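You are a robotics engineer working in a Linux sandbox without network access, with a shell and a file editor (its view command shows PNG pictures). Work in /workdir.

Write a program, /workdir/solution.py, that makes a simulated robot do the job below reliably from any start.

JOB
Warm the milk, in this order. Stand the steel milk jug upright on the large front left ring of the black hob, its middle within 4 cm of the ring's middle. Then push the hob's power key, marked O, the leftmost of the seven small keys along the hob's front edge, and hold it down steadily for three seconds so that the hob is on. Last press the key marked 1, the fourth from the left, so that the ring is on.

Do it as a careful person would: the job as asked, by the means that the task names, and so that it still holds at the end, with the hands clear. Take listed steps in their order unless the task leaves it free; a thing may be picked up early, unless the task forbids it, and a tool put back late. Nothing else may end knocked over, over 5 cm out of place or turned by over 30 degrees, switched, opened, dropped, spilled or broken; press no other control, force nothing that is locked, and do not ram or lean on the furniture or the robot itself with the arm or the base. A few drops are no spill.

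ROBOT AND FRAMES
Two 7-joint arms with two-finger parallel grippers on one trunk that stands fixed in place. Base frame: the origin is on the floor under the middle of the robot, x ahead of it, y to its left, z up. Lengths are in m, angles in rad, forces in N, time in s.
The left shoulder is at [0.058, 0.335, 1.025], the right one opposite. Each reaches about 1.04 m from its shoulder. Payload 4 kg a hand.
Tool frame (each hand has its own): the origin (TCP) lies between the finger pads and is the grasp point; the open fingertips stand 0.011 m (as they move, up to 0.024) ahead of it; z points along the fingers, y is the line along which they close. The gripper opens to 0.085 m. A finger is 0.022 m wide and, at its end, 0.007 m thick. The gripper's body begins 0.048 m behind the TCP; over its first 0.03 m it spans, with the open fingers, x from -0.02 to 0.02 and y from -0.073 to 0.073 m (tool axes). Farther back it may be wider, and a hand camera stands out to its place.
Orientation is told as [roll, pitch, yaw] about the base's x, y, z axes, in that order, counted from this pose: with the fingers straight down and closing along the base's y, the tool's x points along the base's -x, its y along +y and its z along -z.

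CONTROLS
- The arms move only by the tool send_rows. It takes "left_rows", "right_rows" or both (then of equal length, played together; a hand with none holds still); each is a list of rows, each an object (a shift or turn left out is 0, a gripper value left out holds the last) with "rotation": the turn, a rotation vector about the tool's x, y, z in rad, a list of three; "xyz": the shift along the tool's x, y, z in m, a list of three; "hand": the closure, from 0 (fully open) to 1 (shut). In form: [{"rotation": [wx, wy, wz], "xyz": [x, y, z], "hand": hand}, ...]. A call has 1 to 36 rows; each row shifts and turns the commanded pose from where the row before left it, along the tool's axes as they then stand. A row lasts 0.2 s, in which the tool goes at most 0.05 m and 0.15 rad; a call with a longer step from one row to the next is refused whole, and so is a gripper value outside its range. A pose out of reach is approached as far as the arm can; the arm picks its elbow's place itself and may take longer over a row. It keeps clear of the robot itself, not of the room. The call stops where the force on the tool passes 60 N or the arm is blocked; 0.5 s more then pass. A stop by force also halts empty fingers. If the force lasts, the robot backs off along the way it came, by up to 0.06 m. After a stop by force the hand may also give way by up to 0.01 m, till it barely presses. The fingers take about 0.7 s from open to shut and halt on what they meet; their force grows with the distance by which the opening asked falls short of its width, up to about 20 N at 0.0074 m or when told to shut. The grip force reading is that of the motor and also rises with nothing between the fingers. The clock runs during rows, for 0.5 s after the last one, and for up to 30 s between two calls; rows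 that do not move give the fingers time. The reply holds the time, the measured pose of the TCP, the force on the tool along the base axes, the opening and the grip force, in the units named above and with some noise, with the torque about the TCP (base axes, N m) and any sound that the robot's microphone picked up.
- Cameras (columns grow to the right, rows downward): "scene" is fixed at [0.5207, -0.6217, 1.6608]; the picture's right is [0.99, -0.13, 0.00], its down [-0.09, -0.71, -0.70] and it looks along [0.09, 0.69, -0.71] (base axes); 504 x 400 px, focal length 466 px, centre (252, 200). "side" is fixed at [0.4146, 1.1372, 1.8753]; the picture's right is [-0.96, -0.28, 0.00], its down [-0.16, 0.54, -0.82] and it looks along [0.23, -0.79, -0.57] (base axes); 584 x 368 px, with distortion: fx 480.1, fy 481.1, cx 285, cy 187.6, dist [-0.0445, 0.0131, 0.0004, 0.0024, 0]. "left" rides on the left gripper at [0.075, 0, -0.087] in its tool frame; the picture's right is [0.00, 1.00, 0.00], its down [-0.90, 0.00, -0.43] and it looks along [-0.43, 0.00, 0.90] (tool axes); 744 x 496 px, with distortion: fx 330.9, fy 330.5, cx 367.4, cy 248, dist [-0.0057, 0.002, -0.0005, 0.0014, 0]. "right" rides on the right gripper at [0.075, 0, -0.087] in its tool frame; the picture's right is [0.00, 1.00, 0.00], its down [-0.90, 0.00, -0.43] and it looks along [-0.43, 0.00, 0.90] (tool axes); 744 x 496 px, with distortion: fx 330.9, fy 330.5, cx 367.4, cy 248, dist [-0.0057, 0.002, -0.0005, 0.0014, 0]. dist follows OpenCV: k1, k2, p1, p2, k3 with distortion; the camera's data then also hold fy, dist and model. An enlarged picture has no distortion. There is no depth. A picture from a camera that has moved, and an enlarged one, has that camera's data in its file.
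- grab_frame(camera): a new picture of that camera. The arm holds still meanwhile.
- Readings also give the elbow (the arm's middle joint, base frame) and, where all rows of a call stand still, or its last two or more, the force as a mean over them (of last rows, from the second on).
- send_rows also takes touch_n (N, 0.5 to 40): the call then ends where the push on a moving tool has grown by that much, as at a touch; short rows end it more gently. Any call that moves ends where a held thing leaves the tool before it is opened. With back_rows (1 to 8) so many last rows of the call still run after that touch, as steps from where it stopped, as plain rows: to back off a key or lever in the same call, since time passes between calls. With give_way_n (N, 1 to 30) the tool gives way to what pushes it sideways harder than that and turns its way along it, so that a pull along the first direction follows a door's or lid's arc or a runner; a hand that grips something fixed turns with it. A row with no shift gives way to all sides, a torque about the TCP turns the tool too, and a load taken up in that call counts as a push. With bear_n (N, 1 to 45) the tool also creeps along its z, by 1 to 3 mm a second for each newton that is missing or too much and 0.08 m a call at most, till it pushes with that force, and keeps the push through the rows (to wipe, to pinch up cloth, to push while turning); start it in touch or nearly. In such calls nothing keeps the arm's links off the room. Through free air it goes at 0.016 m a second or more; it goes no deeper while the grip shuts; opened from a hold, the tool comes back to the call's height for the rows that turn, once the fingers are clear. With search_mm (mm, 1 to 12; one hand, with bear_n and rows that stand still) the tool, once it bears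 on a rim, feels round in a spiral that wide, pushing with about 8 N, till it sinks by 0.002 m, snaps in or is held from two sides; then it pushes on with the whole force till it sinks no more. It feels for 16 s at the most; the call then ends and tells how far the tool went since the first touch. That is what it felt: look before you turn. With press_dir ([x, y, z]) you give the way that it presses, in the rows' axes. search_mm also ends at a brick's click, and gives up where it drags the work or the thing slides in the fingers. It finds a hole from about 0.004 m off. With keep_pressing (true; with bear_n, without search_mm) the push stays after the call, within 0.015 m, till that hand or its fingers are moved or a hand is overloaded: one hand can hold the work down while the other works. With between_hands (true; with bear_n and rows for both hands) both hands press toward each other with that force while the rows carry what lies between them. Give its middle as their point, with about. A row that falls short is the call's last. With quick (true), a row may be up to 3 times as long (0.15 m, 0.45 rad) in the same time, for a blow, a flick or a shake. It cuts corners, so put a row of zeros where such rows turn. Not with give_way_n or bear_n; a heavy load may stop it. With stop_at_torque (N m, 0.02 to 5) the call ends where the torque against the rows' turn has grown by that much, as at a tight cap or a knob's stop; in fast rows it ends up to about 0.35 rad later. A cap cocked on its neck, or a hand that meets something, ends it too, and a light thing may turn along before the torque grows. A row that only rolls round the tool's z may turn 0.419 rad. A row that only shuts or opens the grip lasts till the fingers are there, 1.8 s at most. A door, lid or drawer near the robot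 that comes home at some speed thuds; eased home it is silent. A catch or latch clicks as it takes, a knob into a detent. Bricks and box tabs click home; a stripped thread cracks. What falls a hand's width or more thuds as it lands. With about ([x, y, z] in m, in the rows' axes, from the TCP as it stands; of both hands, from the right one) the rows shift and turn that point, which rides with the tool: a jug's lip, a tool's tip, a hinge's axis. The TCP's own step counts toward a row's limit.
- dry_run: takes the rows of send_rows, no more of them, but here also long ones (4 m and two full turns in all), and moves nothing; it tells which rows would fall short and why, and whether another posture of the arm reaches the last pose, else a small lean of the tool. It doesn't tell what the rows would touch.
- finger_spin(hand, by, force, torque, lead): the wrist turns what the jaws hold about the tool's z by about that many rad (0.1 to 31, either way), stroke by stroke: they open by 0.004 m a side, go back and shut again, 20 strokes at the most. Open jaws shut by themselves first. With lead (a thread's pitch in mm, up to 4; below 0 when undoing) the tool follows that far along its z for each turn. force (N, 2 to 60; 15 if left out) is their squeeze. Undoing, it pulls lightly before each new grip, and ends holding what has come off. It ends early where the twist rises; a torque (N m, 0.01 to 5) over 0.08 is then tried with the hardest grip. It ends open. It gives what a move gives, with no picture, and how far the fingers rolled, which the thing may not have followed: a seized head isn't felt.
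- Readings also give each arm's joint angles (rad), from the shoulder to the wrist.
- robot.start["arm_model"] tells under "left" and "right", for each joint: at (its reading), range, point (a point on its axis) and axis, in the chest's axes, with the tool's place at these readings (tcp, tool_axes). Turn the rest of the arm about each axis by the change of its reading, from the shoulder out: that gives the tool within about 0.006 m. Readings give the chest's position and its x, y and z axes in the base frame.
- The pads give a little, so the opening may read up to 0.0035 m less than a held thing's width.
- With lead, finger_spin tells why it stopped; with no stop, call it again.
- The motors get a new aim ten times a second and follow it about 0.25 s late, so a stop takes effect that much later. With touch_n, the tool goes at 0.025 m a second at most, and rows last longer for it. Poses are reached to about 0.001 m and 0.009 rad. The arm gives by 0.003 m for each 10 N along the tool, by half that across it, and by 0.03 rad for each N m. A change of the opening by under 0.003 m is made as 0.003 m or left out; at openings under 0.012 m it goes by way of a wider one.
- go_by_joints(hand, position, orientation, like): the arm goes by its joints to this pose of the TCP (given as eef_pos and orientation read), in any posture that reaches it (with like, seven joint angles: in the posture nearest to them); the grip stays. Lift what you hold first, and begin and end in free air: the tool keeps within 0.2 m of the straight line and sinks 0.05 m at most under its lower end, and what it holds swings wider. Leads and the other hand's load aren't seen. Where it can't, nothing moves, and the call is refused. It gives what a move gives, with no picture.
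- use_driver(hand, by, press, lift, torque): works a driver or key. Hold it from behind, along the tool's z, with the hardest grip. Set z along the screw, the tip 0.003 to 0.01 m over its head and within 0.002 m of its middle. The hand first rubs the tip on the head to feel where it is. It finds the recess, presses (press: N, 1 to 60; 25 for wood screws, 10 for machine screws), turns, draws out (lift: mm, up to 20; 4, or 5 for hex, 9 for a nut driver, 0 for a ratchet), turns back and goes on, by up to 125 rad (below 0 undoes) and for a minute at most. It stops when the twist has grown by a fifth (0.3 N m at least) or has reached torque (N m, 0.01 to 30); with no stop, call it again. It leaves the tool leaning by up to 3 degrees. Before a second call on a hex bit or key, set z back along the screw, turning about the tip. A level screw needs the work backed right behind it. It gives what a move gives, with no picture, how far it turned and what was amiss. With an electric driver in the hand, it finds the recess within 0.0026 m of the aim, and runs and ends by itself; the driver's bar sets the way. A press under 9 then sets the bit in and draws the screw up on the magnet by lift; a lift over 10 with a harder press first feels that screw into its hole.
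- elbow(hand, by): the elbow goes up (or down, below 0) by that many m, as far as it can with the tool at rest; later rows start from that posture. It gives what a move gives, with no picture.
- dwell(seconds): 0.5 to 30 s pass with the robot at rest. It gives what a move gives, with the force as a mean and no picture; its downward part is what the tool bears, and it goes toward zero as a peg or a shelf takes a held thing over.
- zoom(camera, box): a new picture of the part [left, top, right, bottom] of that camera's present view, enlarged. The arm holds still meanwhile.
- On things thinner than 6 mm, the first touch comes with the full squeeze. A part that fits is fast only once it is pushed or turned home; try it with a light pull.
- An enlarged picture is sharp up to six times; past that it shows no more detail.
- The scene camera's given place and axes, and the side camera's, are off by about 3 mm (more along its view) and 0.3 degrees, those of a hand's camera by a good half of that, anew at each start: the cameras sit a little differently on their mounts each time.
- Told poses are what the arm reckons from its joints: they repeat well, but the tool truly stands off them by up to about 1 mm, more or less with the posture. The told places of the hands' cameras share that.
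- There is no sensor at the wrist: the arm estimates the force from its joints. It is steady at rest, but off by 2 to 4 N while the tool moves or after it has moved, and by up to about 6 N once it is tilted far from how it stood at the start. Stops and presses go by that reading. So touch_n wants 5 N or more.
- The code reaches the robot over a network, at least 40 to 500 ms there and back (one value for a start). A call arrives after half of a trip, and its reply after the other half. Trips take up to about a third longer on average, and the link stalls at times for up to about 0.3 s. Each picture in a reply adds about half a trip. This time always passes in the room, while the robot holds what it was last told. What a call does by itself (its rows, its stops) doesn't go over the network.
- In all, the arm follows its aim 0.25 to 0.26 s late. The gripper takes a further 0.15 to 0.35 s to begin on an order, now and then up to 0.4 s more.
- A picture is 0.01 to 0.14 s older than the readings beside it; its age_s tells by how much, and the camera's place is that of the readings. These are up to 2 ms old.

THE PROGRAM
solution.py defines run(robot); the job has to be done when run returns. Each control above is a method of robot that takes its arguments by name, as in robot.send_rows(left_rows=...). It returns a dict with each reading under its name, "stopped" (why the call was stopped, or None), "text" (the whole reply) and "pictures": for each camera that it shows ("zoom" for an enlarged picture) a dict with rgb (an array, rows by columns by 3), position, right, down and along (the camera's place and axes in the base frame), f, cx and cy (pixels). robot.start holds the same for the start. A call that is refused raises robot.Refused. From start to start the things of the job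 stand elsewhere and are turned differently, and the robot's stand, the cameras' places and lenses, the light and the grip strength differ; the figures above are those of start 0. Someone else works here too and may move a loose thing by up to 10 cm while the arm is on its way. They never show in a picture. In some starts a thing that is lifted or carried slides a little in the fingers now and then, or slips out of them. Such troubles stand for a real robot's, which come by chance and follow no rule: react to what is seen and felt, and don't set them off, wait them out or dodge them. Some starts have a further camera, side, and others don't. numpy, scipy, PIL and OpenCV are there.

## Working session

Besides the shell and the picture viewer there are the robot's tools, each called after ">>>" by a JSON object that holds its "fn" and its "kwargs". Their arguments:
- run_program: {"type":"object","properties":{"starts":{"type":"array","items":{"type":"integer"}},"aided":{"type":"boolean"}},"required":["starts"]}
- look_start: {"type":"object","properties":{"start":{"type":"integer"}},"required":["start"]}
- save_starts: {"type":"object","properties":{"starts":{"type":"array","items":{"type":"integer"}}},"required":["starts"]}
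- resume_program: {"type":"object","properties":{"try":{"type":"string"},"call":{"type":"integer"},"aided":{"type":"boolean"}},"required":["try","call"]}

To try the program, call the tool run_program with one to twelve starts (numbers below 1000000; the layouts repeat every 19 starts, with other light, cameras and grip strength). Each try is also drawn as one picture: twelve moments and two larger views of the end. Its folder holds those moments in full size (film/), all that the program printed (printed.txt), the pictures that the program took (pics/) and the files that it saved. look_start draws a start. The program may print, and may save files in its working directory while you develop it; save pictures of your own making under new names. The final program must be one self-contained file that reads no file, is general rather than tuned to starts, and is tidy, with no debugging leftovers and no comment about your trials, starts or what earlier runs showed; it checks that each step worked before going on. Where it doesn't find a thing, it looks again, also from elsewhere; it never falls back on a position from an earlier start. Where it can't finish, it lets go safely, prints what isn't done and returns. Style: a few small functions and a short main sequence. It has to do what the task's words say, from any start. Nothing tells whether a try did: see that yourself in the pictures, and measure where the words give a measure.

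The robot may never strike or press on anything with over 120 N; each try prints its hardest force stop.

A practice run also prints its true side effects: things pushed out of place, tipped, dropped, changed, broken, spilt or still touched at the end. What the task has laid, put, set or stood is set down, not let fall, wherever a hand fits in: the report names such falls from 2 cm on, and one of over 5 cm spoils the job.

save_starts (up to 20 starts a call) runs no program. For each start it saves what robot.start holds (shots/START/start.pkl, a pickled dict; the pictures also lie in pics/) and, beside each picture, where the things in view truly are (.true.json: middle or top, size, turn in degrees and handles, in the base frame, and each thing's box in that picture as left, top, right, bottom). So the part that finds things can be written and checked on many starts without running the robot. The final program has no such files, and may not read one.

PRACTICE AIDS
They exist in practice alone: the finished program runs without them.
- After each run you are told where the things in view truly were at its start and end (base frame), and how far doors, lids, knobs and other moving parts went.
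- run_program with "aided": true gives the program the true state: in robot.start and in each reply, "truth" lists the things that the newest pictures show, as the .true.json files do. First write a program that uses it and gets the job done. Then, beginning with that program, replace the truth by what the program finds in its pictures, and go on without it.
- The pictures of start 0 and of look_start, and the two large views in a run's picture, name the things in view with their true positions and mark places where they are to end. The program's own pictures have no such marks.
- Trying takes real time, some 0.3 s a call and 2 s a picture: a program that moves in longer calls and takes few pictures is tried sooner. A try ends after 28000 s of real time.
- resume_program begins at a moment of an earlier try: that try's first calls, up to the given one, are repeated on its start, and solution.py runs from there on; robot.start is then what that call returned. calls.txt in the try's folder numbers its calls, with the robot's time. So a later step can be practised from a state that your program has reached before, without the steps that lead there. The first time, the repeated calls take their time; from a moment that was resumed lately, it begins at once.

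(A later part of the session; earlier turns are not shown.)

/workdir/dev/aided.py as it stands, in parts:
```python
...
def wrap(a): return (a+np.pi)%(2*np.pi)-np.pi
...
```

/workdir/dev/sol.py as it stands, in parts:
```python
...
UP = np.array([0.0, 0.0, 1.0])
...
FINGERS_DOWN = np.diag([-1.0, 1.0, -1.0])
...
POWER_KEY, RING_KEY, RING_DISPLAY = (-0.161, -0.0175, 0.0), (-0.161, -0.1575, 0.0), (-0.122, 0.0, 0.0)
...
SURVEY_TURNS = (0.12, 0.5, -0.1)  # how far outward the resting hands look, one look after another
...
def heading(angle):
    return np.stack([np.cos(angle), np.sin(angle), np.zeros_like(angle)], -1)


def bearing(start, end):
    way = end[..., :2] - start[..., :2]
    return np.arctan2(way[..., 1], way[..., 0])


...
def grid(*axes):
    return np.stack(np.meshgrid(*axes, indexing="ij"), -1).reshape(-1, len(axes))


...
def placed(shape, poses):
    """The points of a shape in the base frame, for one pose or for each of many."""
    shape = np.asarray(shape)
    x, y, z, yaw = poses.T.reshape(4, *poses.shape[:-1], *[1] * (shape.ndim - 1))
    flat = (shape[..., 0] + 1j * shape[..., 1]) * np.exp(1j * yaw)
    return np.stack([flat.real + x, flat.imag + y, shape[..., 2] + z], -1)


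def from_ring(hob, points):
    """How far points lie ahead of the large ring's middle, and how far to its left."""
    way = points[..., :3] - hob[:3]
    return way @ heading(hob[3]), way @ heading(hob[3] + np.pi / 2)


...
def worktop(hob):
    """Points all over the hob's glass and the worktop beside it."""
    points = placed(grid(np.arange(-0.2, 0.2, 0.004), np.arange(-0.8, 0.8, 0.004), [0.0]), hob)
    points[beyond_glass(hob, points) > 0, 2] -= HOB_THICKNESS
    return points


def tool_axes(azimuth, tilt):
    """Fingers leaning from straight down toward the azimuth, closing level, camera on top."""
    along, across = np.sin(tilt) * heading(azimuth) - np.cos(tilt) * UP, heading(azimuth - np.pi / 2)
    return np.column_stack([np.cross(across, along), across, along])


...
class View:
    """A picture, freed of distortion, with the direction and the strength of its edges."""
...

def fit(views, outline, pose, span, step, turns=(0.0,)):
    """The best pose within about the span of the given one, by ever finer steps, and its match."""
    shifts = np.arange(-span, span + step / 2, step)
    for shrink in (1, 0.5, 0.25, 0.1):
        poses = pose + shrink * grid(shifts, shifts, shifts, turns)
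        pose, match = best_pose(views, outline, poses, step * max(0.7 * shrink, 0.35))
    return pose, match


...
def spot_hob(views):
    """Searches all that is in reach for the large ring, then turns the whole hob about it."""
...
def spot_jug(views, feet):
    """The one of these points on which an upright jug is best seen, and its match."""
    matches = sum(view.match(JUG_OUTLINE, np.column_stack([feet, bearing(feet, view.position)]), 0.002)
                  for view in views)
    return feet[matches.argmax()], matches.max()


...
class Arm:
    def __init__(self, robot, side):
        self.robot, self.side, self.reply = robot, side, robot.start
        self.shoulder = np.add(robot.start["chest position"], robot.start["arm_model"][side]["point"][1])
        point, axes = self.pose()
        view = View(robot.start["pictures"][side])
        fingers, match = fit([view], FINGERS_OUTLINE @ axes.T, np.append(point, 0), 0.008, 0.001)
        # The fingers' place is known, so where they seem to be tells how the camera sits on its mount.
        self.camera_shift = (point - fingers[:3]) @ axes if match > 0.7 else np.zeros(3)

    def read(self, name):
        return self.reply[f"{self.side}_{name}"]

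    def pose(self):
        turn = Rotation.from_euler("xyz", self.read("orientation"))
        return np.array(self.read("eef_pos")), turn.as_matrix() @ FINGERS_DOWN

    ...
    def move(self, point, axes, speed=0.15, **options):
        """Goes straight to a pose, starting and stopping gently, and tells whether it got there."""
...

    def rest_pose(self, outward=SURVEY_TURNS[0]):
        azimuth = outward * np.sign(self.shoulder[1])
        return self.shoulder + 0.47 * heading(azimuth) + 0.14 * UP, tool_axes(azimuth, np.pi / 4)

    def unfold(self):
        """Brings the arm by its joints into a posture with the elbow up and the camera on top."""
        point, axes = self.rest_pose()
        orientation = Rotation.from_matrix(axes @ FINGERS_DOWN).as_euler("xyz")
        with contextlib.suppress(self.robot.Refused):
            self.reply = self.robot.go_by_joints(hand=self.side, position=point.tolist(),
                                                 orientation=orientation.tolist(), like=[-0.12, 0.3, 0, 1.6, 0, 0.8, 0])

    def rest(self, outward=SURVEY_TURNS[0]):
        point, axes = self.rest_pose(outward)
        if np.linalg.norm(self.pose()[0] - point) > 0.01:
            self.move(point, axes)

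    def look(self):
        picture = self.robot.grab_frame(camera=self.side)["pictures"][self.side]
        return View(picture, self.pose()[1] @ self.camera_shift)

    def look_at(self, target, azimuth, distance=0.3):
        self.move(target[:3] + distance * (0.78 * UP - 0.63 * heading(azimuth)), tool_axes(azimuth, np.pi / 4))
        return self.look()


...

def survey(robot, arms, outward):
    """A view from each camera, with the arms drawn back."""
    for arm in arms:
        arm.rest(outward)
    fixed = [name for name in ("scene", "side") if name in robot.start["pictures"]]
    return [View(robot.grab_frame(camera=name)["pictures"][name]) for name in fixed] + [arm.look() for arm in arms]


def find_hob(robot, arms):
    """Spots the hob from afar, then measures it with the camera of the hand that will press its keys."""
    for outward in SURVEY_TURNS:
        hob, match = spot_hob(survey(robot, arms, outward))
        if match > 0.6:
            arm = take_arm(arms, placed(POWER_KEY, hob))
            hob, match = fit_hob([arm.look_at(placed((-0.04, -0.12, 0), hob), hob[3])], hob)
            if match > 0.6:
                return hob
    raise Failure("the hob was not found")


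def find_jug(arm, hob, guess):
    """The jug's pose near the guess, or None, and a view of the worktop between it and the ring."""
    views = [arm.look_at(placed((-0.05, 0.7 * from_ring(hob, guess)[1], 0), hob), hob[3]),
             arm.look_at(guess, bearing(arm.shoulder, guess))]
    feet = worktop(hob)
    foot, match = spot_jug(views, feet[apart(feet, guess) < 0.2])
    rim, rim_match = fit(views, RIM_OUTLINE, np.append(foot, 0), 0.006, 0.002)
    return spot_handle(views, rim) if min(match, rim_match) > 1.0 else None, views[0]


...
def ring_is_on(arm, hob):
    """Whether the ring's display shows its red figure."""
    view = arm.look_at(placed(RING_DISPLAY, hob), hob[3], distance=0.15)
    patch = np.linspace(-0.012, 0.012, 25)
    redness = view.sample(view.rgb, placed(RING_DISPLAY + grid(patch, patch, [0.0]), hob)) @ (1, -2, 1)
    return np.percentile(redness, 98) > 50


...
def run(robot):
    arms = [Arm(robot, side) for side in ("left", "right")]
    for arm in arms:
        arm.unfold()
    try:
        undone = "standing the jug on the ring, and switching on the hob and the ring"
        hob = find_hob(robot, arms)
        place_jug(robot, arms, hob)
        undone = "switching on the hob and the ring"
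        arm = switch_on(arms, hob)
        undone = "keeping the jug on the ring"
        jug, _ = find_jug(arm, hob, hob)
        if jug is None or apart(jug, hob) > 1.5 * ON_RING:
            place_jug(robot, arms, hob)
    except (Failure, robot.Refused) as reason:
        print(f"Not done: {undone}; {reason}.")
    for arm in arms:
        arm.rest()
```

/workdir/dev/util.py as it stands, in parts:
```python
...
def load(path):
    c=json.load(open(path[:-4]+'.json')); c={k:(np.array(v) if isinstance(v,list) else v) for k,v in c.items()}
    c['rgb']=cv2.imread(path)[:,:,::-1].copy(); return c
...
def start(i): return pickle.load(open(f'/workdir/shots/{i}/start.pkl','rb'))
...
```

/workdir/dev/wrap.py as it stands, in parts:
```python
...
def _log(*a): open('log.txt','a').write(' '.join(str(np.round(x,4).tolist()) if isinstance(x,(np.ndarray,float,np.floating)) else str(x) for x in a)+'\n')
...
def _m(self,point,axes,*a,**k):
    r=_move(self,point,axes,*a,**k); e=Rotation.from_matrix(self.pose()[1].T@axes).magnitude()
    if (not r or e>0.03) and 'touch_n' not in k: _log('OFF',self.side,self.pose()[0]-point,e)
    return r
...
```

```bash
cd /workdir; cut -c1-230 runs/008_start38/log.txt; python -c "
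import pickle
d=pickle.load(open('shots/0/start.pkl','rb')) if __import__('os').path.exists('shots/0/start.pkl') else None
print(d['arm_model'])"; ls shots
```

```text
fit 8 [0.3468, 0.5306, 1.2008, 0.0] 0.93 shift [0.0001, -0.0007, 0.0038, 0.0] [0.3s]
fit 8 [0.3719, -0.2688, 1.195, 0.0] 0.93 shift [-0.0015, -0.0004, 0.0021, 0.0] [0.2s]
fit 7 [0.89, -0.116, 0.8846, -0.0022] 2.23 shift [-0.006, 0.004, 0.0066, -0.0022] [1.1s]
      right t 25.9 10 [0.6609, -0.2348, 1.1193] F [-0.9, 0.4, -1.0] w 0.0851 [0.066, 0.237, -0.225, 1.655, 0.497, 0.532, -0.609] 
fit 7 [0.892, -0.118, 0.885, -0.0038] 0.91 shift [0.002, -0.002, 0.0004, -0.0015] [0.3s]
      right t 29.2 10 [0.5323, -0.3856, 1.1653] F [-0.8, 0.3, -1.8] w 0.0851 [-0.227, -0.122, -0.087, 1.878, -0.044, 0.6, 0.045] 
spot_jug 4 [0.8535, 0.2701, 0.879] 2.25 [1.6s]
      left t 35.2 12 [0.655, 0.154, 1.1185] F [1.9, 1.6, 1.7] w 0.0851 [0.162, 0.302, -0.363, 1.574, 0.721, 0.677, -0.906] 
      left t 37.5 7 [0.6647, 0.2857, 1.1138] F [1.9, -0.1, 2.1] w 0.0851 [-0.351, 0.258, -0.529, 1.681, 0.342, 0.463, -0.272] 
spot_jug 2 [0.8534, 0.2661, 0.879] 1.71 [0.2s]
fit 1 [0.8551, 0.2676, 0.8766, 0.0] 1.78 shift [0.0017, 0.0015, -0.0024, 0.0] [0.0s]
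spot_handle 36 0.5 [0.0s]
plan_grasp left [0.0, 60.0] 0.06 room 0.0093 [0.2s]
plan_corner [-0.0383, 0.3855] [-0.02, 0.3304] [0.0s]
      left t 40.6 8 [0.7661, 0.275, 0.9885] F [2.0, 0.2, 2.9] w 0.0851 [0.271, 0.586, 0.293, 1.838, 0.403, -0.346, -0.492] 
fit 1 [0.8545, 0.2679, 0.8785, 0.6283] 0.94 shift [-0.0006, 0.0003, 0.0019, 0.0] [0.0s]
      left t 43.0 7 [0.8131, 0.2719, 0.9621] F [1.8, 0.3, 4.4] w 0.0851 [0.234, 0.709, 0.257, 1.689, 0.405, -0.319, -0.51] 
fit 1 [0.8545, 0.2679, 0.8792, 0.6283] 0.93 shift [0.0, 0.0, 0.0007, 0.0] [0.0s]
      left t 45.5 8 [0.8522, 0.269, 0.9398] F [2.6, 0.1, 4.6] w 0.0851 [0.216, 0.812, 0.241, 1.555, 0.4, -0.293, -0.515] 
fit 1 [0.8535, 0.2684, 0.8805, 0.6283] 0.97 shift [-0.001, 0.0005, 0.0013, 0.0] [0.0s]
      left t 47.6 1 [0.852, 0.2687, 0.9411] F [2.7, 0.0, 4.6] w 0.0755 [0.216, 0.81, 0.239, 1.555, 0.4, -0.293, -0.515] 
take_jug True 0.0755 [0.3s]
      left t 48.8 3 [0.8527, 0.2676, 0.9577] F [1.4, 0.2, 1.3] w 0.0755 [0.201, 0.782, 0.211, 1.541, 0.421, -0.248, -0.518] 
      left t 50.7 6 [0.871, 0.2133, 0.9584] F [1.7, 1.3, 0.4] w 0.0755 [0.209, 0.819, 0.129, 1.435, 0.452, -0.171, -0.517] 
      left t 52.7 7 [0.8736, 0.1527, 0.9586] F [1.9, 2.4, 0.3] w 0.0755 [0.265, 0.845, 0.105, 1.382, 0.447, -0.148, -0.503] 
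      left t 54.8 7 [0.8776, 0.0935, 0.9579] F [1.6, 0.4, 0.2] w 0.0755 [0.311, 0.881, 0.066, 1.297, 0.454, -0.091, -0.485] 
      left t 56.6 5 [0.8796, 0.0491, 0.9582] F [1.2, 0.8, 0.1] w 0.0755 [0.347, 0.913, 0.042, 1.227, 0.454, -0.054, -0.475] 
      left t 58.7 7 [0.8837, -0.0107, 0.9585] F [1.3, 0.7, 0.0] w 0.0755 [0.354, 0.972, -0.068, 1.089, 0.482, 0.044, -0.435] 
      left t 60.8 7 [0.8876, -0.0708, 0.959] F [2.0, 0.8, 0.2] w 0.0755 [0.394, 1.045, -0.136, 0.932, 0.492, 0.136, -0.387] 
      left t 62.5 5 [0.8887, -0.117, 0.9581] F [2.2, 0.7, 0.0] w 0.0755 [0.419, 1.117, -0.223, 0.791, 0.586, 0.216, -0.408] 
      left t 65.0 11 [0.8897, -0.1171, 0.9471] F [1.9, 0.5, 3.2] w 0.0755 [0.424, 1.131, -0.204, 0.796, 0.583, 0.194, -0.419] stopped in row 9 (left hand): the force on the tool changed by as much as was asked; the c
carry_jug [0.0, 0.0] 0.0755 stopped in row 9 (left hand): the force on the tool changed by as much as was asked; the commanded pose now lies on the row's line, as far along as the tool got [0.1s]
      left t 66.2 1 [0.889, -0.1166, 0.947] F [1.9, 0.9, 2.9] w 0.0851 [0.426, 1.127, -0.199, 0.803, 0.583, 0.19, -0.422] 
      left t 69.1 11 [0.8053, -0.0717, 1.0013] F [1.7, 0.2, 2.8] w 0.0851 [0.494, 0.815, 0.002, 1.281, 0.532, -0.009, -0.529] 
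      left t 71.8 10 [0.6527, -0.1158, 1.119] F [2.1, 1.2, 3.8] w 0.0851 [1.025, 0.693, 0.361, 0.935, 0.367, 0.993, -0.922] 
      left t 74.5 9 [0.7263, -0.028, 1.1321] F [1.2, 0.6, 1.6] w 0.0851 [0.436, 0.569, -0.098, 1.096, 0.082, 0.696, -0.042] 
spot_jug 2 [0.892, -0.118, 0.885] 1.59 [0.2s]
fit 1 [0.8906, -0.118, 0.8861, 0.0] 1.79 shift [-0.0014, 0.0, 0.0011, 0.0] [0.0s]
spot_handle 12 0.39 [0.0s]
      left t 79.7 20 [0.5269, 0.3925, 1.1664] F [1.9, 1.0, 2.9] w 0.0851 [0.131, -0.147, 0.237, 1.894, 0.063, 0.606, -0.037] 
      right t 81.8 1 [0.5322, -0.3853, 1.165] F [-1.7, -0.4, -1.7] w 0.0 [-0.225, -0.122, -0.089, 1.88, -0.042, 0.6, 0.042] 
      right t 85.8 17 [0.7294, -0.135, 0.9407] F [-0.5, 1.5, 0.1] w 0.0 [0.251, 0.723, -0.199, 1.283, 0.468, 0.737, -0.661] 
      right t 87.3 4 [0.7299, -0.135, 0.9177] F [-1.5, 1.4, 0.5] w 0.0 [0.255, 0.744, -0.183, 1.321, 0.478, 0.668, -0.684] 
      right t 88.8 4 [0.7297, -0.135, 0.9121] F [-7.1, -1.1, 12.2] w 0.0 [0.262, 0.747, -0.171, 1.339, 0.485, 0.642, -0.698]  heard: click
      right t 93.7 3 [0.7292, -0.1347, 0.9401] F [0.1, 2.0, -1.0] w 0.0 [0.244, 0.724, -0.204, 1.276, 0.454, 0.742, -0.637] 
OFF right [-0.0002, 0.0002, -0.0113] 0.0109
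press True [0.0s]
      right t 95.8 7 [0.7288, -0.275, 0.9411] F [-0.6, 2.1, -2.0] w 0.0 [-0.056, 0.66, -0.276, 1.41, 0.387, 0.639, -0.386] 
      right t 97.2 4 [0.7291, -0.2743, 0.9171] F [-0.9, 1.9, 0.1] w 0.0 [-0.044, 0.684, -0.25, 1.456, 0.403, 0.56, -0.412] 
      right t 98.7 4 [0.7287, -0.2746, 0.9122] F [-6.1, 0.5, 13.2] w 0.0 [-0.033, 0.684, -0.234, 1.477, 0.412, 0.524, -0.426]  heard: click
      right t 99.9 3 [0.7295, -0.2746, 0.9403] F [-0.4, 1.3, -0.8] w 0.0 [-0.051, 0.66, -0.265, 1.414, 0.38, 0.632, -0.382] 
OFF right [0.0006, 0.0003, -0.0111] 0.0057
press True [0.0s]
      right t 102.4 9 [0.6752, -0.1176, 1.0014] F [-1.5, 0.1, -1.7] w 0.0 [0.672, 0.476, 0.262, 1.71, 0.717, 0.333, -1.096] 
redness 103.0003
ring_is_on True [0.1s]
      right t 104.4 1 [0.6754, -0.1175, 1.0011] F [-1.5, 0.1, -1.6] w 0.0851 [0.672, 0.476, 0.262, 1.709, 0.717, 0.333, -1.096] 
      right t 106.2 6 [0.6528, -0.117, 1.1194] F [0.2, 0.2, -1.6] w 0.0851 [0.586, 0.309, 0.098, 1.541, 0.548, 0.653, -0.841] 
      right t 108.3 5 [0.7096, -0.165, 1.1194] F [-0.8, 0.1, 1.0] w 0.0851 [0.047, 0.379, -0.293, 1.461, 0.251, 0.543, -0.183] 
spot_jug 2 [0.888, -0.118, 0.885] 1.54 [0.2s]
fit 1 [0.8893, -0.117, 0.8859, 0.0] 1.72 shift [0.0013, 0.001, 0.0009, 0.0] [0.0s]
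spot_handle 248 0.52 [0.0s]
      right t 112.0 13 [0.531, -0.3844, 1.1638] F [-2.7, 2.0, -1.1] w 0.0851 [-0.243, -0.124, -0.101, 1.881, -0.052, 0.602, 0.047] 
{'left': {'at': [-0.38345, 0.08098, 0.26058, 1.4008, -0.02094, 1.65946, -2.49879], 'range': [[-3.05433, 3.05433], [-2.19911, 2.19911], [-3.05433, 3.05433], [0.03491, 2.53073], [-3.05433, 3.05433], [-2.04204, 2.04204], [-3.05433, 3.05433]], 'point': [[0.06, 0.33, -0.1284], [0.058, 0.335, 0.0], [0.0714, 0.3473, 0.2097], [0.091, 0.3485, 0.4192], [0.2611, 0.4676, 0.4382], [0.3458, 0.5305, 0.4479], [0.3463, 0.5307, 0.2805]], 'axis': [[0.0, 0.0, -1.0], [-0.3741, 0.9274, 0.0], [0.075, 0.0303, 0.9967], [-0.5996, 0.8, 0.0208], [0.798, 0.5957, 0.0917], [-0.5982, 0.8013, 0.0], [0.0025, 0.0019, -1.0]], 'slides': [False, False, False, False, False, False, False], 'tcp': [0.3467, 0.531, 0.1384], 'tool_axes': [[-1.0, 0.0016, -0.0025], [0.0016, 1.0, 0.0019], [0.0025, 0.0019, -1.0]]}, 'right': {'at': [0.60388, -0.04381, 0.1316, 1.39871, 0.00576, 1.78477, 2.67018], 'range': [[-3.05433, 3.05433], [-2.19911, 2.19911], [-3.05433, 3.05433], [0.03491, 2.53073], [-3.05433, 3.05433], [-2.04204, 2.04204], [-3.05433, 3.05433]], 'point': [[0.06, -0.33, -0.1284], [0.0631, -0.3344, 0.0], [0.0591, -0.3449, 0.2102], [0.0486, -0.3445, 0.4204], [0.2271, -0.2464, 0.465], [0.3193, -0.1993, 0.4877], [0.3194, -0.199, 0.3202]], 'axis': [[0.0, 0.0, 1.0], [-0.5678, 0.8232, 0.0], [0.0361, 0.0249, -0.999], [-0.455, 0.8905, 0.0058], [-0.8705, -0.4433, -0.2139], [-0.4539, 0.8911, 0.0002], [-0.0013, -0.0009, 1.0]], 'slides': [False, False, False, False, False, False, False], 'tcp': [0.3196, -0.1988, 0.1782], 'tool_axes': [[-1.0, 0.0002, -0.0013], [0.0002, 1.0, 0.0009], [0.0013, 0.0009, -1.0]]}}
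0
1
10
11
12
13
14
15
16
17
18
2
3
4
5
6
7
8
9
```

```bash
cd /workdir; cut -c1-150 runs/008_start47/calls.txt | sed -n 45,100p
```

```text
45 85.3 s send_rows
46 87.3 s send_rows
47 89.0 s send_rows
48 91.4 s send_rows
49 92.6 s send_rows
50 95.5 s send_rows
51 99.9 s send_rows
52 100.0 s grab_frame
53 102.0 s send_rows
54 102.1 s grab_frame
55 104.3 s send_rows
56 106.9 s send_rows
57 108.4 s send_rows
58 109.8 s send_rows
59 113.4 s dwell
60 114.7 s send_rows
61 116.7 s send_rows
62 118.2 s send_rows
63 119.6 s send_rows
64 121.0 s send_rows
65 123.4 s send_rows
66 123.5 s grab_frame
67 125.3 s send_rows
68 127.5 s send_rows
69 127.6 s grab_frame
70 129.6 s send_rows
71 129.7 s grab_frame
72 131.2 s send_rows
```

```bash
cd /workdir; cp solution.py dev/keep/sol_v1_wrapped.py; cat > solution.py <<'EOF'
import numpy as np
def run(robot):
    r=robot.start
    print(r['right_eef_pos'],r['right_orientation'],r['right_joint angles'])
    try:
        r=robot.go_by_joints(hand='right',position=r['right_eef_pos'],orientation=r['right_orientation'],like=[-0.7,0.3,0,1.6,0,0.8,0])
        print(r['text'])
    except robot.Refused as e:
        print('refused',e)
EOF
```

```text
(no output)
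```

>>> {"fn": "resume_program", "kwargs": {"try": "008_start47", "call": 53}}

```text
start 47: the program ran to its end; ended at 109 s after 1 calls; force stops 0; side effects: none; picture: runs/009_start47/film.png
truly, at the start (base frame, m): milk jug middle [0.885, -0.366, 0.924], turned -23.0 degrees; hob front left ring top [0.616, -0.642, 0.886], turned -135.0 degrees; hob power key middle [0.49, -0.541, 0.886], slid to -0.0 (shut 0.0, open 0.002); hob one zone key middle [0.391, -0.64, 0.886], slid to -0.0 (shut 0.0, open 0.002); hob minus key middle [0.462, -0.569, 0.886], slid to -0.0 (shut 0.0, open 0.002); hob plus key middle [0.433, -0.598, 0.886], slid to -0.0 (shut 0.0, open 0.002); hob two zone key middle [0.363, -0.668, 0.886], slid to -0.0 (shut 0.0, open 0.002); hob three zone key middle [0.334, -0.697, 0.886], slid to -0.0 (shut 0.0, open 0.002); hob four zone key middle [0.306, -0.725, 0.886], slid to -0.0 (shut 0.0, open 0.002); oven mode dial middle [0.442, -0.437, 0.776], turned to -0.0 degrees (shut 0.0, open 270.0)
truly, at the end (base frame, m): milk jug middle [0.628, -0.636, 0.93], turned -54.0 degrees; hob front left ring top [0.616, -0.642, 0.886], turned -135.0 degrees; hob power key middle [0.49, -0.541, 0.886], slid to -0.0 (shut 0.0, open 0.002); hob one zone key middle [0.391, -0.64, 0.886], slid to -0.0 (shut 0.0, open 0.002); hob minus key middle [0.462, -0.569, 0.886], slid to -0.0 (shut 0.0, open 0.002); hob plus key middle [0.433, -0.598, 0.886], slid to -0.0 (shut 0.0, open 0.002); hob two zone key middle [0.363, -0.668, 0.886], slid to -0.0 (shut 0.0, open 0.002); hob three zone key middle [0.334, -0.697, 0.886], slid to -0.0 (shut 0.0, open 0.002); hob four zone key middle [0.306, -0.725, 0.886], slid to -0.0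 (shut 0.0, open 0.002); dishwasher tablet middle [0.668, -0.393, 0.891], turned 138.0 degrees; oven mode dial middle [0.442, -0.437, 0.776], turned to -0.0 degrees (shut 0.0, open 270.0); dishwasher tablet middle [0.7, -0.361, 0.891], turned 134.0 degrees; tablet dish middle [0.7, -0.361, 0.887], turned 135.0 degrees; dishwasher tablet middle [0.733, -0.328, 0.891], turned 130.0 degrees; oven temperature dial middle [0.202, -0.677, 0.776], turned to -0.0 degrees (shut 0.0, open 260.0)
truly, parts that move: hob power key slides from 0 (shut) to 2 (open) mm: -0 at the start, -0 to -0 on the way, -0 at the end; hob one zone key slides from 0 (shut) to 2 (open) mm: -0 at the start, -0 to -0 on the way, -0 at the end; hob minus key slides from 0 (shut) to 2 (open) mm: -0 at the start, -0 to -0 on the way, -0 at the end; hob plus key slides from 0 (shut) to 2 (open) mm: -0 at the start, -0 to -0 on the way, -0 at the end; hob two zone key slides from 0 (shut) to 2 (open) mm: -0 at the start, -0 to -0 on the way, -0 at the end; hob three zone key slides from 0 (shut) to 2 (open) mm: -0 at the start, -0 to -0 on the way, -0 at the end; hob four zone key slides from 0 (shut) to 2 (open) mm: -0 at the start, -0 to -0 on the way, -0 at the end; oven mode dial turns from 0 (shut) to 270 (open) degrees: -0 at the start, -0 to -0 on the way, -0 at the end
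[0.4495, -0.5526, 1.1319] [-0.001, 0.789, 2.641] [0.88, -0.466, 0.925, 2.054, -2.189, -0.784, 2.274]
t: 109.2
left_eef_pos: [0.5303, 0.3899, 1.1652]
left_orientation: [-0.002, 0.782, -3.025]
left_contact_force: [1.0, -0.1, -2.3]
left_ft_torque: [0.04, -0.22, -0.14]
left_grip_width: 0.0853
left_finger_force: 0.0
left_joint angles: [-0.225, -0.124, -0.073, 1.88, -0.052, 0.606, 0.063]
left_elbow: [0.0072, 0.324, 1.442]
right_eef_pos: [0.4492, -0.5522, 1.1312]
right_orientation: [0.0, 0.789, 2.641]
right_contact_force: [-1.5, -0.8, -1.1]
right_ft_torque: [-0.25, -0.39, -0.08]
right_grip_width: 0.0853
right_finger_force: 0.1
right_joint angles: [-0.658, -0.171, -0.094, 2.032, -0.12, 0.496, 0.14]
right_elbow: [-0.0001, -0.2901, 1.439]
chest position: [0.0, -0.0, 1.025]
chest axes: [[1.0, 0.0, 0.0], [0.0, 1.0, 0.0], [0.0, 0.0, 1.0]]
```

```bash
cd /workdir; head -50 dev/t12.py dev/t13.py dev/t14.py; ls runs; ls runs/008_start47 runs/008_start47/pics
```

```text
==> dev/t12.py <==
from t10 import *
ims=[]
for run in runs[:16]:
    S,L,c,sc=prep(run); e=L[2]; hob=np.r_[e['ring'],e['yaw']]; J=e['J']; v=V(e,c)
    us=np.arange(0.25,-0.27,-0.004); vs=np.arange(0.7,-0.1,-0.004)
    pts=placed(grid(us,vs,[-0.006]).reshape(len(us),len(vs),3),hob)
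    rgb=v.sample(v.rgb,pts); en=np.sqrt(v.sample(cv2.GaussianBlur(v.edges,(0,0),1.5),pts)[...,2])
    col=np.log(rgb+10); off=beyond_hob(hob,pts)>0.01
    med=np.median(col[off&(rgb.sum(2)>0)&(apart(pts,J)<0.2)],0); d=col-med
    ch=np.linalg.norm(d-d.mean(2,keepdims=True),axis=2)*3+abs(d.mean(2))*0.7
    g=lambda a:np.repeat(np.clip(a*255,0,255)[...,None],3,2)
    ims.append(np.hstack([rgb,g(en/0.6),g(ch)]).astype(np.uint8))
from util import save
save('/tmp/a.png',np.vstack([np.hstack(ims[i:i+3]) for i in range(0,15,3)]))

==> dev/t13.py <==
from t10 import *
import time
class A: pass
def clear(hob,route):
    u,v=from_ring(hob,route)
    dish=np.hypot(np.maximum(abs(u+0.14)-0.035,0),np.maximum(abs(v-0.259)-0.075,0)); tam=np.hypot(u-0.11,v-0.359)-0.029; kb=np.hypot(u-0.2,v-0.27)-0.055
    return [round(1000*(x.min()-0.038)) for x in (dish,tam,kb)],round(1000*(min(dish[0],tam[0],kb[0])-0.038))
for run in runs:
    S,L,c,sc=prep(run); e=L[2]; hob=np.r_[e['ring'],e['yaw']]; jug=np.r_[e['J'],e['ha']]; v=V(e,c)
    t=time.time(); corner=plan_corner(v,jug,hob); t1=time.time()
    a=A(); a.shoulder=np.array([0.06,0.335 if e['side']=='left' else -0.335,1.025]); g=plan_grasp(a,jug,hob); t2=time.time()
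    route=np.vstack([np.linspace(jug[:3],corner,50),np.linspace(corner,hob[:3],50)])
    print(run,np.round(from_ring(hob,jug),3),np.round(from_ring(hob,corner),3),clear(hob,route),np.degrees(g[:2]).round(),g[2],len(list(stations(jug,corner,hob))),round(t1-t,2),round(t2-t1,2))

==> dev/t14.py <==
from sol import *
class A: pass
rng=np.random.default_rng(0); bad=0; N=0; rooms=[]
for hob in ([0.84,-0.12,0.886,0],[0.89,-0.069,0.886,0],[0.84,-0.02,0.886,0],[0.616,-0.642,0.886,-np.pi/4]):
    hob=np.array(hob)
    for k in range(60):
        jug=np.r_[placed((rng.uniform(-0.15,0.1),rng.uniform(0.19,0.55),-0.006),hob),rng.uniform(0,6.283)]
        arms=[A(),A()]; arms[0].shoulder=np.array([0.06,0.335,1.025]); arms[1].shoulder=np.array([0.06,-0.335,1.025])
        a=min(arms,key=lambda a:max(apart(a.shoulder,jug),apart(a.shoulder,hob)))
        try: g=plan_grasp(a,jug,hob); r=room_for_hand(jug,*grasp_pose(a,jug,*g))
        except Failure: r=-1
        if r<0.008: print(hob[:2],np.round(from_ring(hob,jug),3),a.shoulder[1],round(apart(a.shoulder,jug),3),round(np.degrees((jug[3]-bearing(jug,a.shoulder)+np.pi)%(2*np.pi)-np.pi)),round(r,4),np.degrees(g[:2]).round() if r>0 else '')
002_start2
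003_start2
004_start0
004_start9
005_start0
005_start19
006_start11
006_start14
006_start3
006_start9
007_start1
007_start10
007_start12
007_start13
007_start15
007_start16
007_start17
007_start4
007_start5
007_start6
007_start7
007_start8
008_start38
008_start47
009_start47
runs/008_start47:
calls.txt
film
film.png
log.txt
pics
printed.txt
solution.py

runs/008_start47/pics:
000_left.json
000_left.png
000_right.json
000_right.png
000_scene.json
000_scene.png
000_side.json
000_side.png
005_scene.json
005_scene.png
006_side.json
006_side.png
007_left.json
007_left.png
008_right.json
008_right.png
011_right.json
011_right.png
013_scene.json
013_scene.png
014_side.json
014_side.png
015_left.json
015_left.png
016_right.json
016_right.png
019_right.json
019_right.png
021_right.json
021_right.png
024_right.json
024_right.png
026_right.json
026_right.png
028_right.json
028_right.png
038_right.json
038_right.png
040_right.json
040_right.png
043_right.json
043_right.png
045_right.json
045_right.png
047_right.json
047_right.png
066_right.json
066_right.png
068_right.json
068_right.png
083_right.json
083_right.png
087_right.json
087_right.png
089_right.json
089_right.png
```

```bash
cd /workdir; python - <<'EOF'
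s=open('dev/sol.py').read()
def rep(a,b):
    global s
    assert s.count(a)==1,(a,s.count(a)); s=s.replace(a,b)
rep('''def fit(views, outline, pose, span, step, turns=(0.0,)):
    """The best pose within about the span of the given one, by ever finer steps, and its match."""
    shifts = np.arange(-span, span + step / 2, step)
    for shrink in (1, 0.5, 0.25, 0.1):
        poses = pose + shrink * grid(shifts, shifts, shifts, turns)
''','''def fit(views, outline, pose, span, step, turns=(0.0,), level=False):
    """The best pose within about the span of the given one, by ever finer steps, and its match."""
    shifts = np.arange(-span, span + step / 2, step)
    for shrink in (1, 0.5, 0.25, 0.1):
        poses = pose + shrink * grid(shifts, shifts, [0.0] if level else shifts, turns)
''')
rep('''    def rest_pose(self, outward=SURVEY_TURNS[0]):
        azimuth = outward * np.sign(self.shoulder[1])
        return self.shoulder + 0.47 * heading(azimuth) + 0.14 * UP, tool_axes(azimuth, np.pi / 4)

    def unfold(self):
        """Brings the arm by its joints into a posture with the elbow up and the camera on top."""
        point, axes = self.rest_pose()
        orientation = Rotation.from_matrix(axes @ FINGERS_DOWN).as_euler("xyz")
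        with contextlib.suppress(self.robot.Refused):
            self.reply = self.robot.go_by_joints(hand=self.side, position=point.tolist(),
                                                 orientation=orientation.tolist(), like=[-0.12, 0.3, 0, 1.6, 0, 0.8, 0])

    def rest(self, outward=SURVEY_TURNS[0]):
        point, axes = self.rest_pose(outward)
        if np.linalg.norm(self.pose()[0] - point) > 0.01:
            self.move(point, axes)

    def look(self):
        picture = self.robot.grab_frame(camera=self.side)["pictures"][self.side]
        return View(picture, self.pose()[1] @ self.camera_shift)

    def look_at(self, target, azimuth, distance=0.3):
        self.move(target[:3] + distance * (0.78 * UP - 0.63 * heading(azimuth)), tool_axes(azimuth, np.pi / 4))
        return self.look()
''','''    def unwind(self, point, axes):
        """If its joints are wound up, takes the arm by them to this high pose, with the elbow up."""
        if np.abs(self.read("joint angles")[2::2]).max() > 1.5:
            posture = [-self.outward * bearing(self.shoulder, point), 0.3, 0, 1.6, 0, 0.8, 0]
            orientation = Rotation.from_matrix(axes @ FINGERS_DOWN).as_euler("xyz")
            with contextlib.suppress(self.robot.Refused):
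                self.reply = self.robot.go_by_joints(hand=self.side, position=point.tolist(),
                                                     orientation=orientation.tolist(), like=posture)

    def rest_pose(self, turn=SURVEY_TURNS[0]):
        azimuth = self.outward * turn
        return self.shoulder + 0.47 * heading(azimuth) + 0.14 * UP, tool_axes(azimuth, np.pi / 4)

    def rest(self, turn=SURVEY_TURNS[0]):
        point, axes = self.rest_pose(turn)
        if np.linalg.norm(self.pose()[0] - point) > 0.01:
            self.move(point, axes)
            self.unwind(point, axes)

    def look(self):
        picture = self.robot.grab_frame(camera=self.side)["pictures"][self.side]
        return View(picture, self.pose()[1] @ self.camera_shift)

    def look_at(self, target, close=False):
        """A view of the target from above, along the straight way to it, which keeps the wrist in line."""
        azimuth = bearing(self.shoulder, target)
        point = target[:3] + (0.15 if close else 0.3) * (0.78 * UP - 0.63 * heading(azimuth))
        axes = tool_axes(azimuth, np.pi / 4)
        self.move(point, axes)
        if not close:
            self.unwind(point, axes)
        return self.look()
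''')
rep('''        point, axes = self.pose()
        view = View(robot.start''','''        self.outward = float(np.sign(self.shoulder[1]))
        point, axes = self.pose()
        view = View(robot.start''')
rep('''def survey(robot, arms, outward):
    """A view from each camera, with the arms drawn back."""
    for arm in arms:
        arm.rest(outward)''','''def survey(robot, arms, turn):
    """A view from each camera, with the arms drawn back."""
    for arm in arms:
        arm.rest(turn)''')
rep('''    for outward in SURVEY_TURNS:
        hob, match = spot_hob(survey(robot, arms, outward))''','''    for turn in SURVEY_TURNS:
        hob, match = spot_hob(survey(robot, arms, turn))''')
rep('''    for outward in SURVEY_TURNS:
        guess, _ = spot_jug(survey(robot, arms, outward), worktop(hob))''','''    for turn in SURVEY_TURNS:
        guess, _ = spot_jug(survey(robot, arms, turn), worktop(hob))''')
rep('''arm.look_at(placed((-0.04, -0.12, 0), hob), hob[3])''','''arm.look_at(placed((-0.04, -0.12, 0), hob))''')
rep('''    views = [arm.look_at(placed((-0.05, 0.7 * from_ring(hob, guess)[1], 0), hob), hob[3]),
             arm.look_at(guess, bearing(arm.shoulder, guess))]''','''    views = [arm.look_at(placed((-0.05, 0.7 * from_ring(hob, guess)[1], 0), hob)), arm.look_at(guess)]''')
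rep('''np.append(foot, 0), 0.006, 0.002)''','''np.append(foot, 0), 0.006, 0.002, level=True)''')
rep('''arm.look_at(placed(RING_DISPLAY, hob), hob[3], distance=0.15)''','''arm.look_at(placed(RING_DISPLAY, hob), close=True)''')
rep('''        arm.unfold()
''','''        arm.unwind(*arm.rest_pose())
''')
open('dev/sol.py','w').write(s)
w=open('dev/wrap.py').read()
w+='''_unw=Arm.unwind
def _u(self,p,a):
    j=self.read('joint angles'); _unw(self,p,a)
    if j!=self.read('joint angles') or np.abs(j[2::2]).max()>1.5: _log('UNWIND',self.side,self.reply['t'],j,self.read('joint angles'))
Arm.unwind=_u
'''
w=w.replace("if (not r or e>0.03) and 'touch_n' not in k:","if (not r or e>0.03) and 'touch_n' not in k and not (self.read('grip_width')<0.01 and np.abs(self.pose()[0]-point)[:2].max()<0.003):")
open('dev/wrap.py','w').write(w)
EOF
cat dev/sol.py dev/wrap.py > solution.py
cat > dev/brief.py <<'EOF'
import sys,re,glob,ast,numpy as np
for pat in sys.argv[1:]:
  for d in sorted(glob.glob('/workdir/runs/'+pat)):
    print('==',d.split('/')[-1],open(d+'/printed.txt').read().strip()[:200])
    J=[]; out=[]
    for l in open(d+'/log.txt'):
        l=l.rstrip()
        if l.startswith('     '):
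            J.append(ast.literal_eval(re.findall(r'\[[^\]]*\]',l)[2]))
            if 'stopped' in l and 'changed by as much' not in l: out.append('\n  !'+l[:200]+'\n')
            if 'heard' in l and 'click' not in l: out.append('\n  !'+l[l.index('heard'):]+'\n')
            continue
        l=re.sub(r' \[[0-9.]+s\]$','',l)
        w=l.split()
        if w[0]=='fit':
            v=re.findall(r'\[[^\]]*\]',l); m=l[l.index(']')+2:].split()[0]; sh=np.array(ast.literal_eval(v[1]))[:3]*1000
            out.append(f"{dict([('8','fing'),('7','hob'),('1','rim')])[w[1]]} {m}"+(f"({sh[0]:.0f},{sh[1]:.0f},{sh[2]:.0f})" if w[1]=='1' else '')+';')
        elif w[0]=='spot_jug': out.append('\n  jug '+' '.join(w[1:])+';')
        elif w[0]=='carry_jug': out.append('carry '+' '.join(w[1:4])+(' touch' if 'changed' in l else ' NOTOUCH')+';')
        elif w[0]=='UNWIND':
            if float(w[2])>25 or max(map(abs,ast.literal_eval(re.findall(r'\[[^\]]*\]',l)[1])[2::2]))>1: out.append('\n  '+l+'\n')
        elif w[0]=='OFF': out.append('\n  '+l+'\n')
        else: out.append(l.replace('plan_','').replace('spot_','')+';')
    J=np.array(J); print('  '+' '.join(out)); print('  max|j|',np.abs(J).max(0).round(1).tolist())
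EOF
```

```text
(no output)
```

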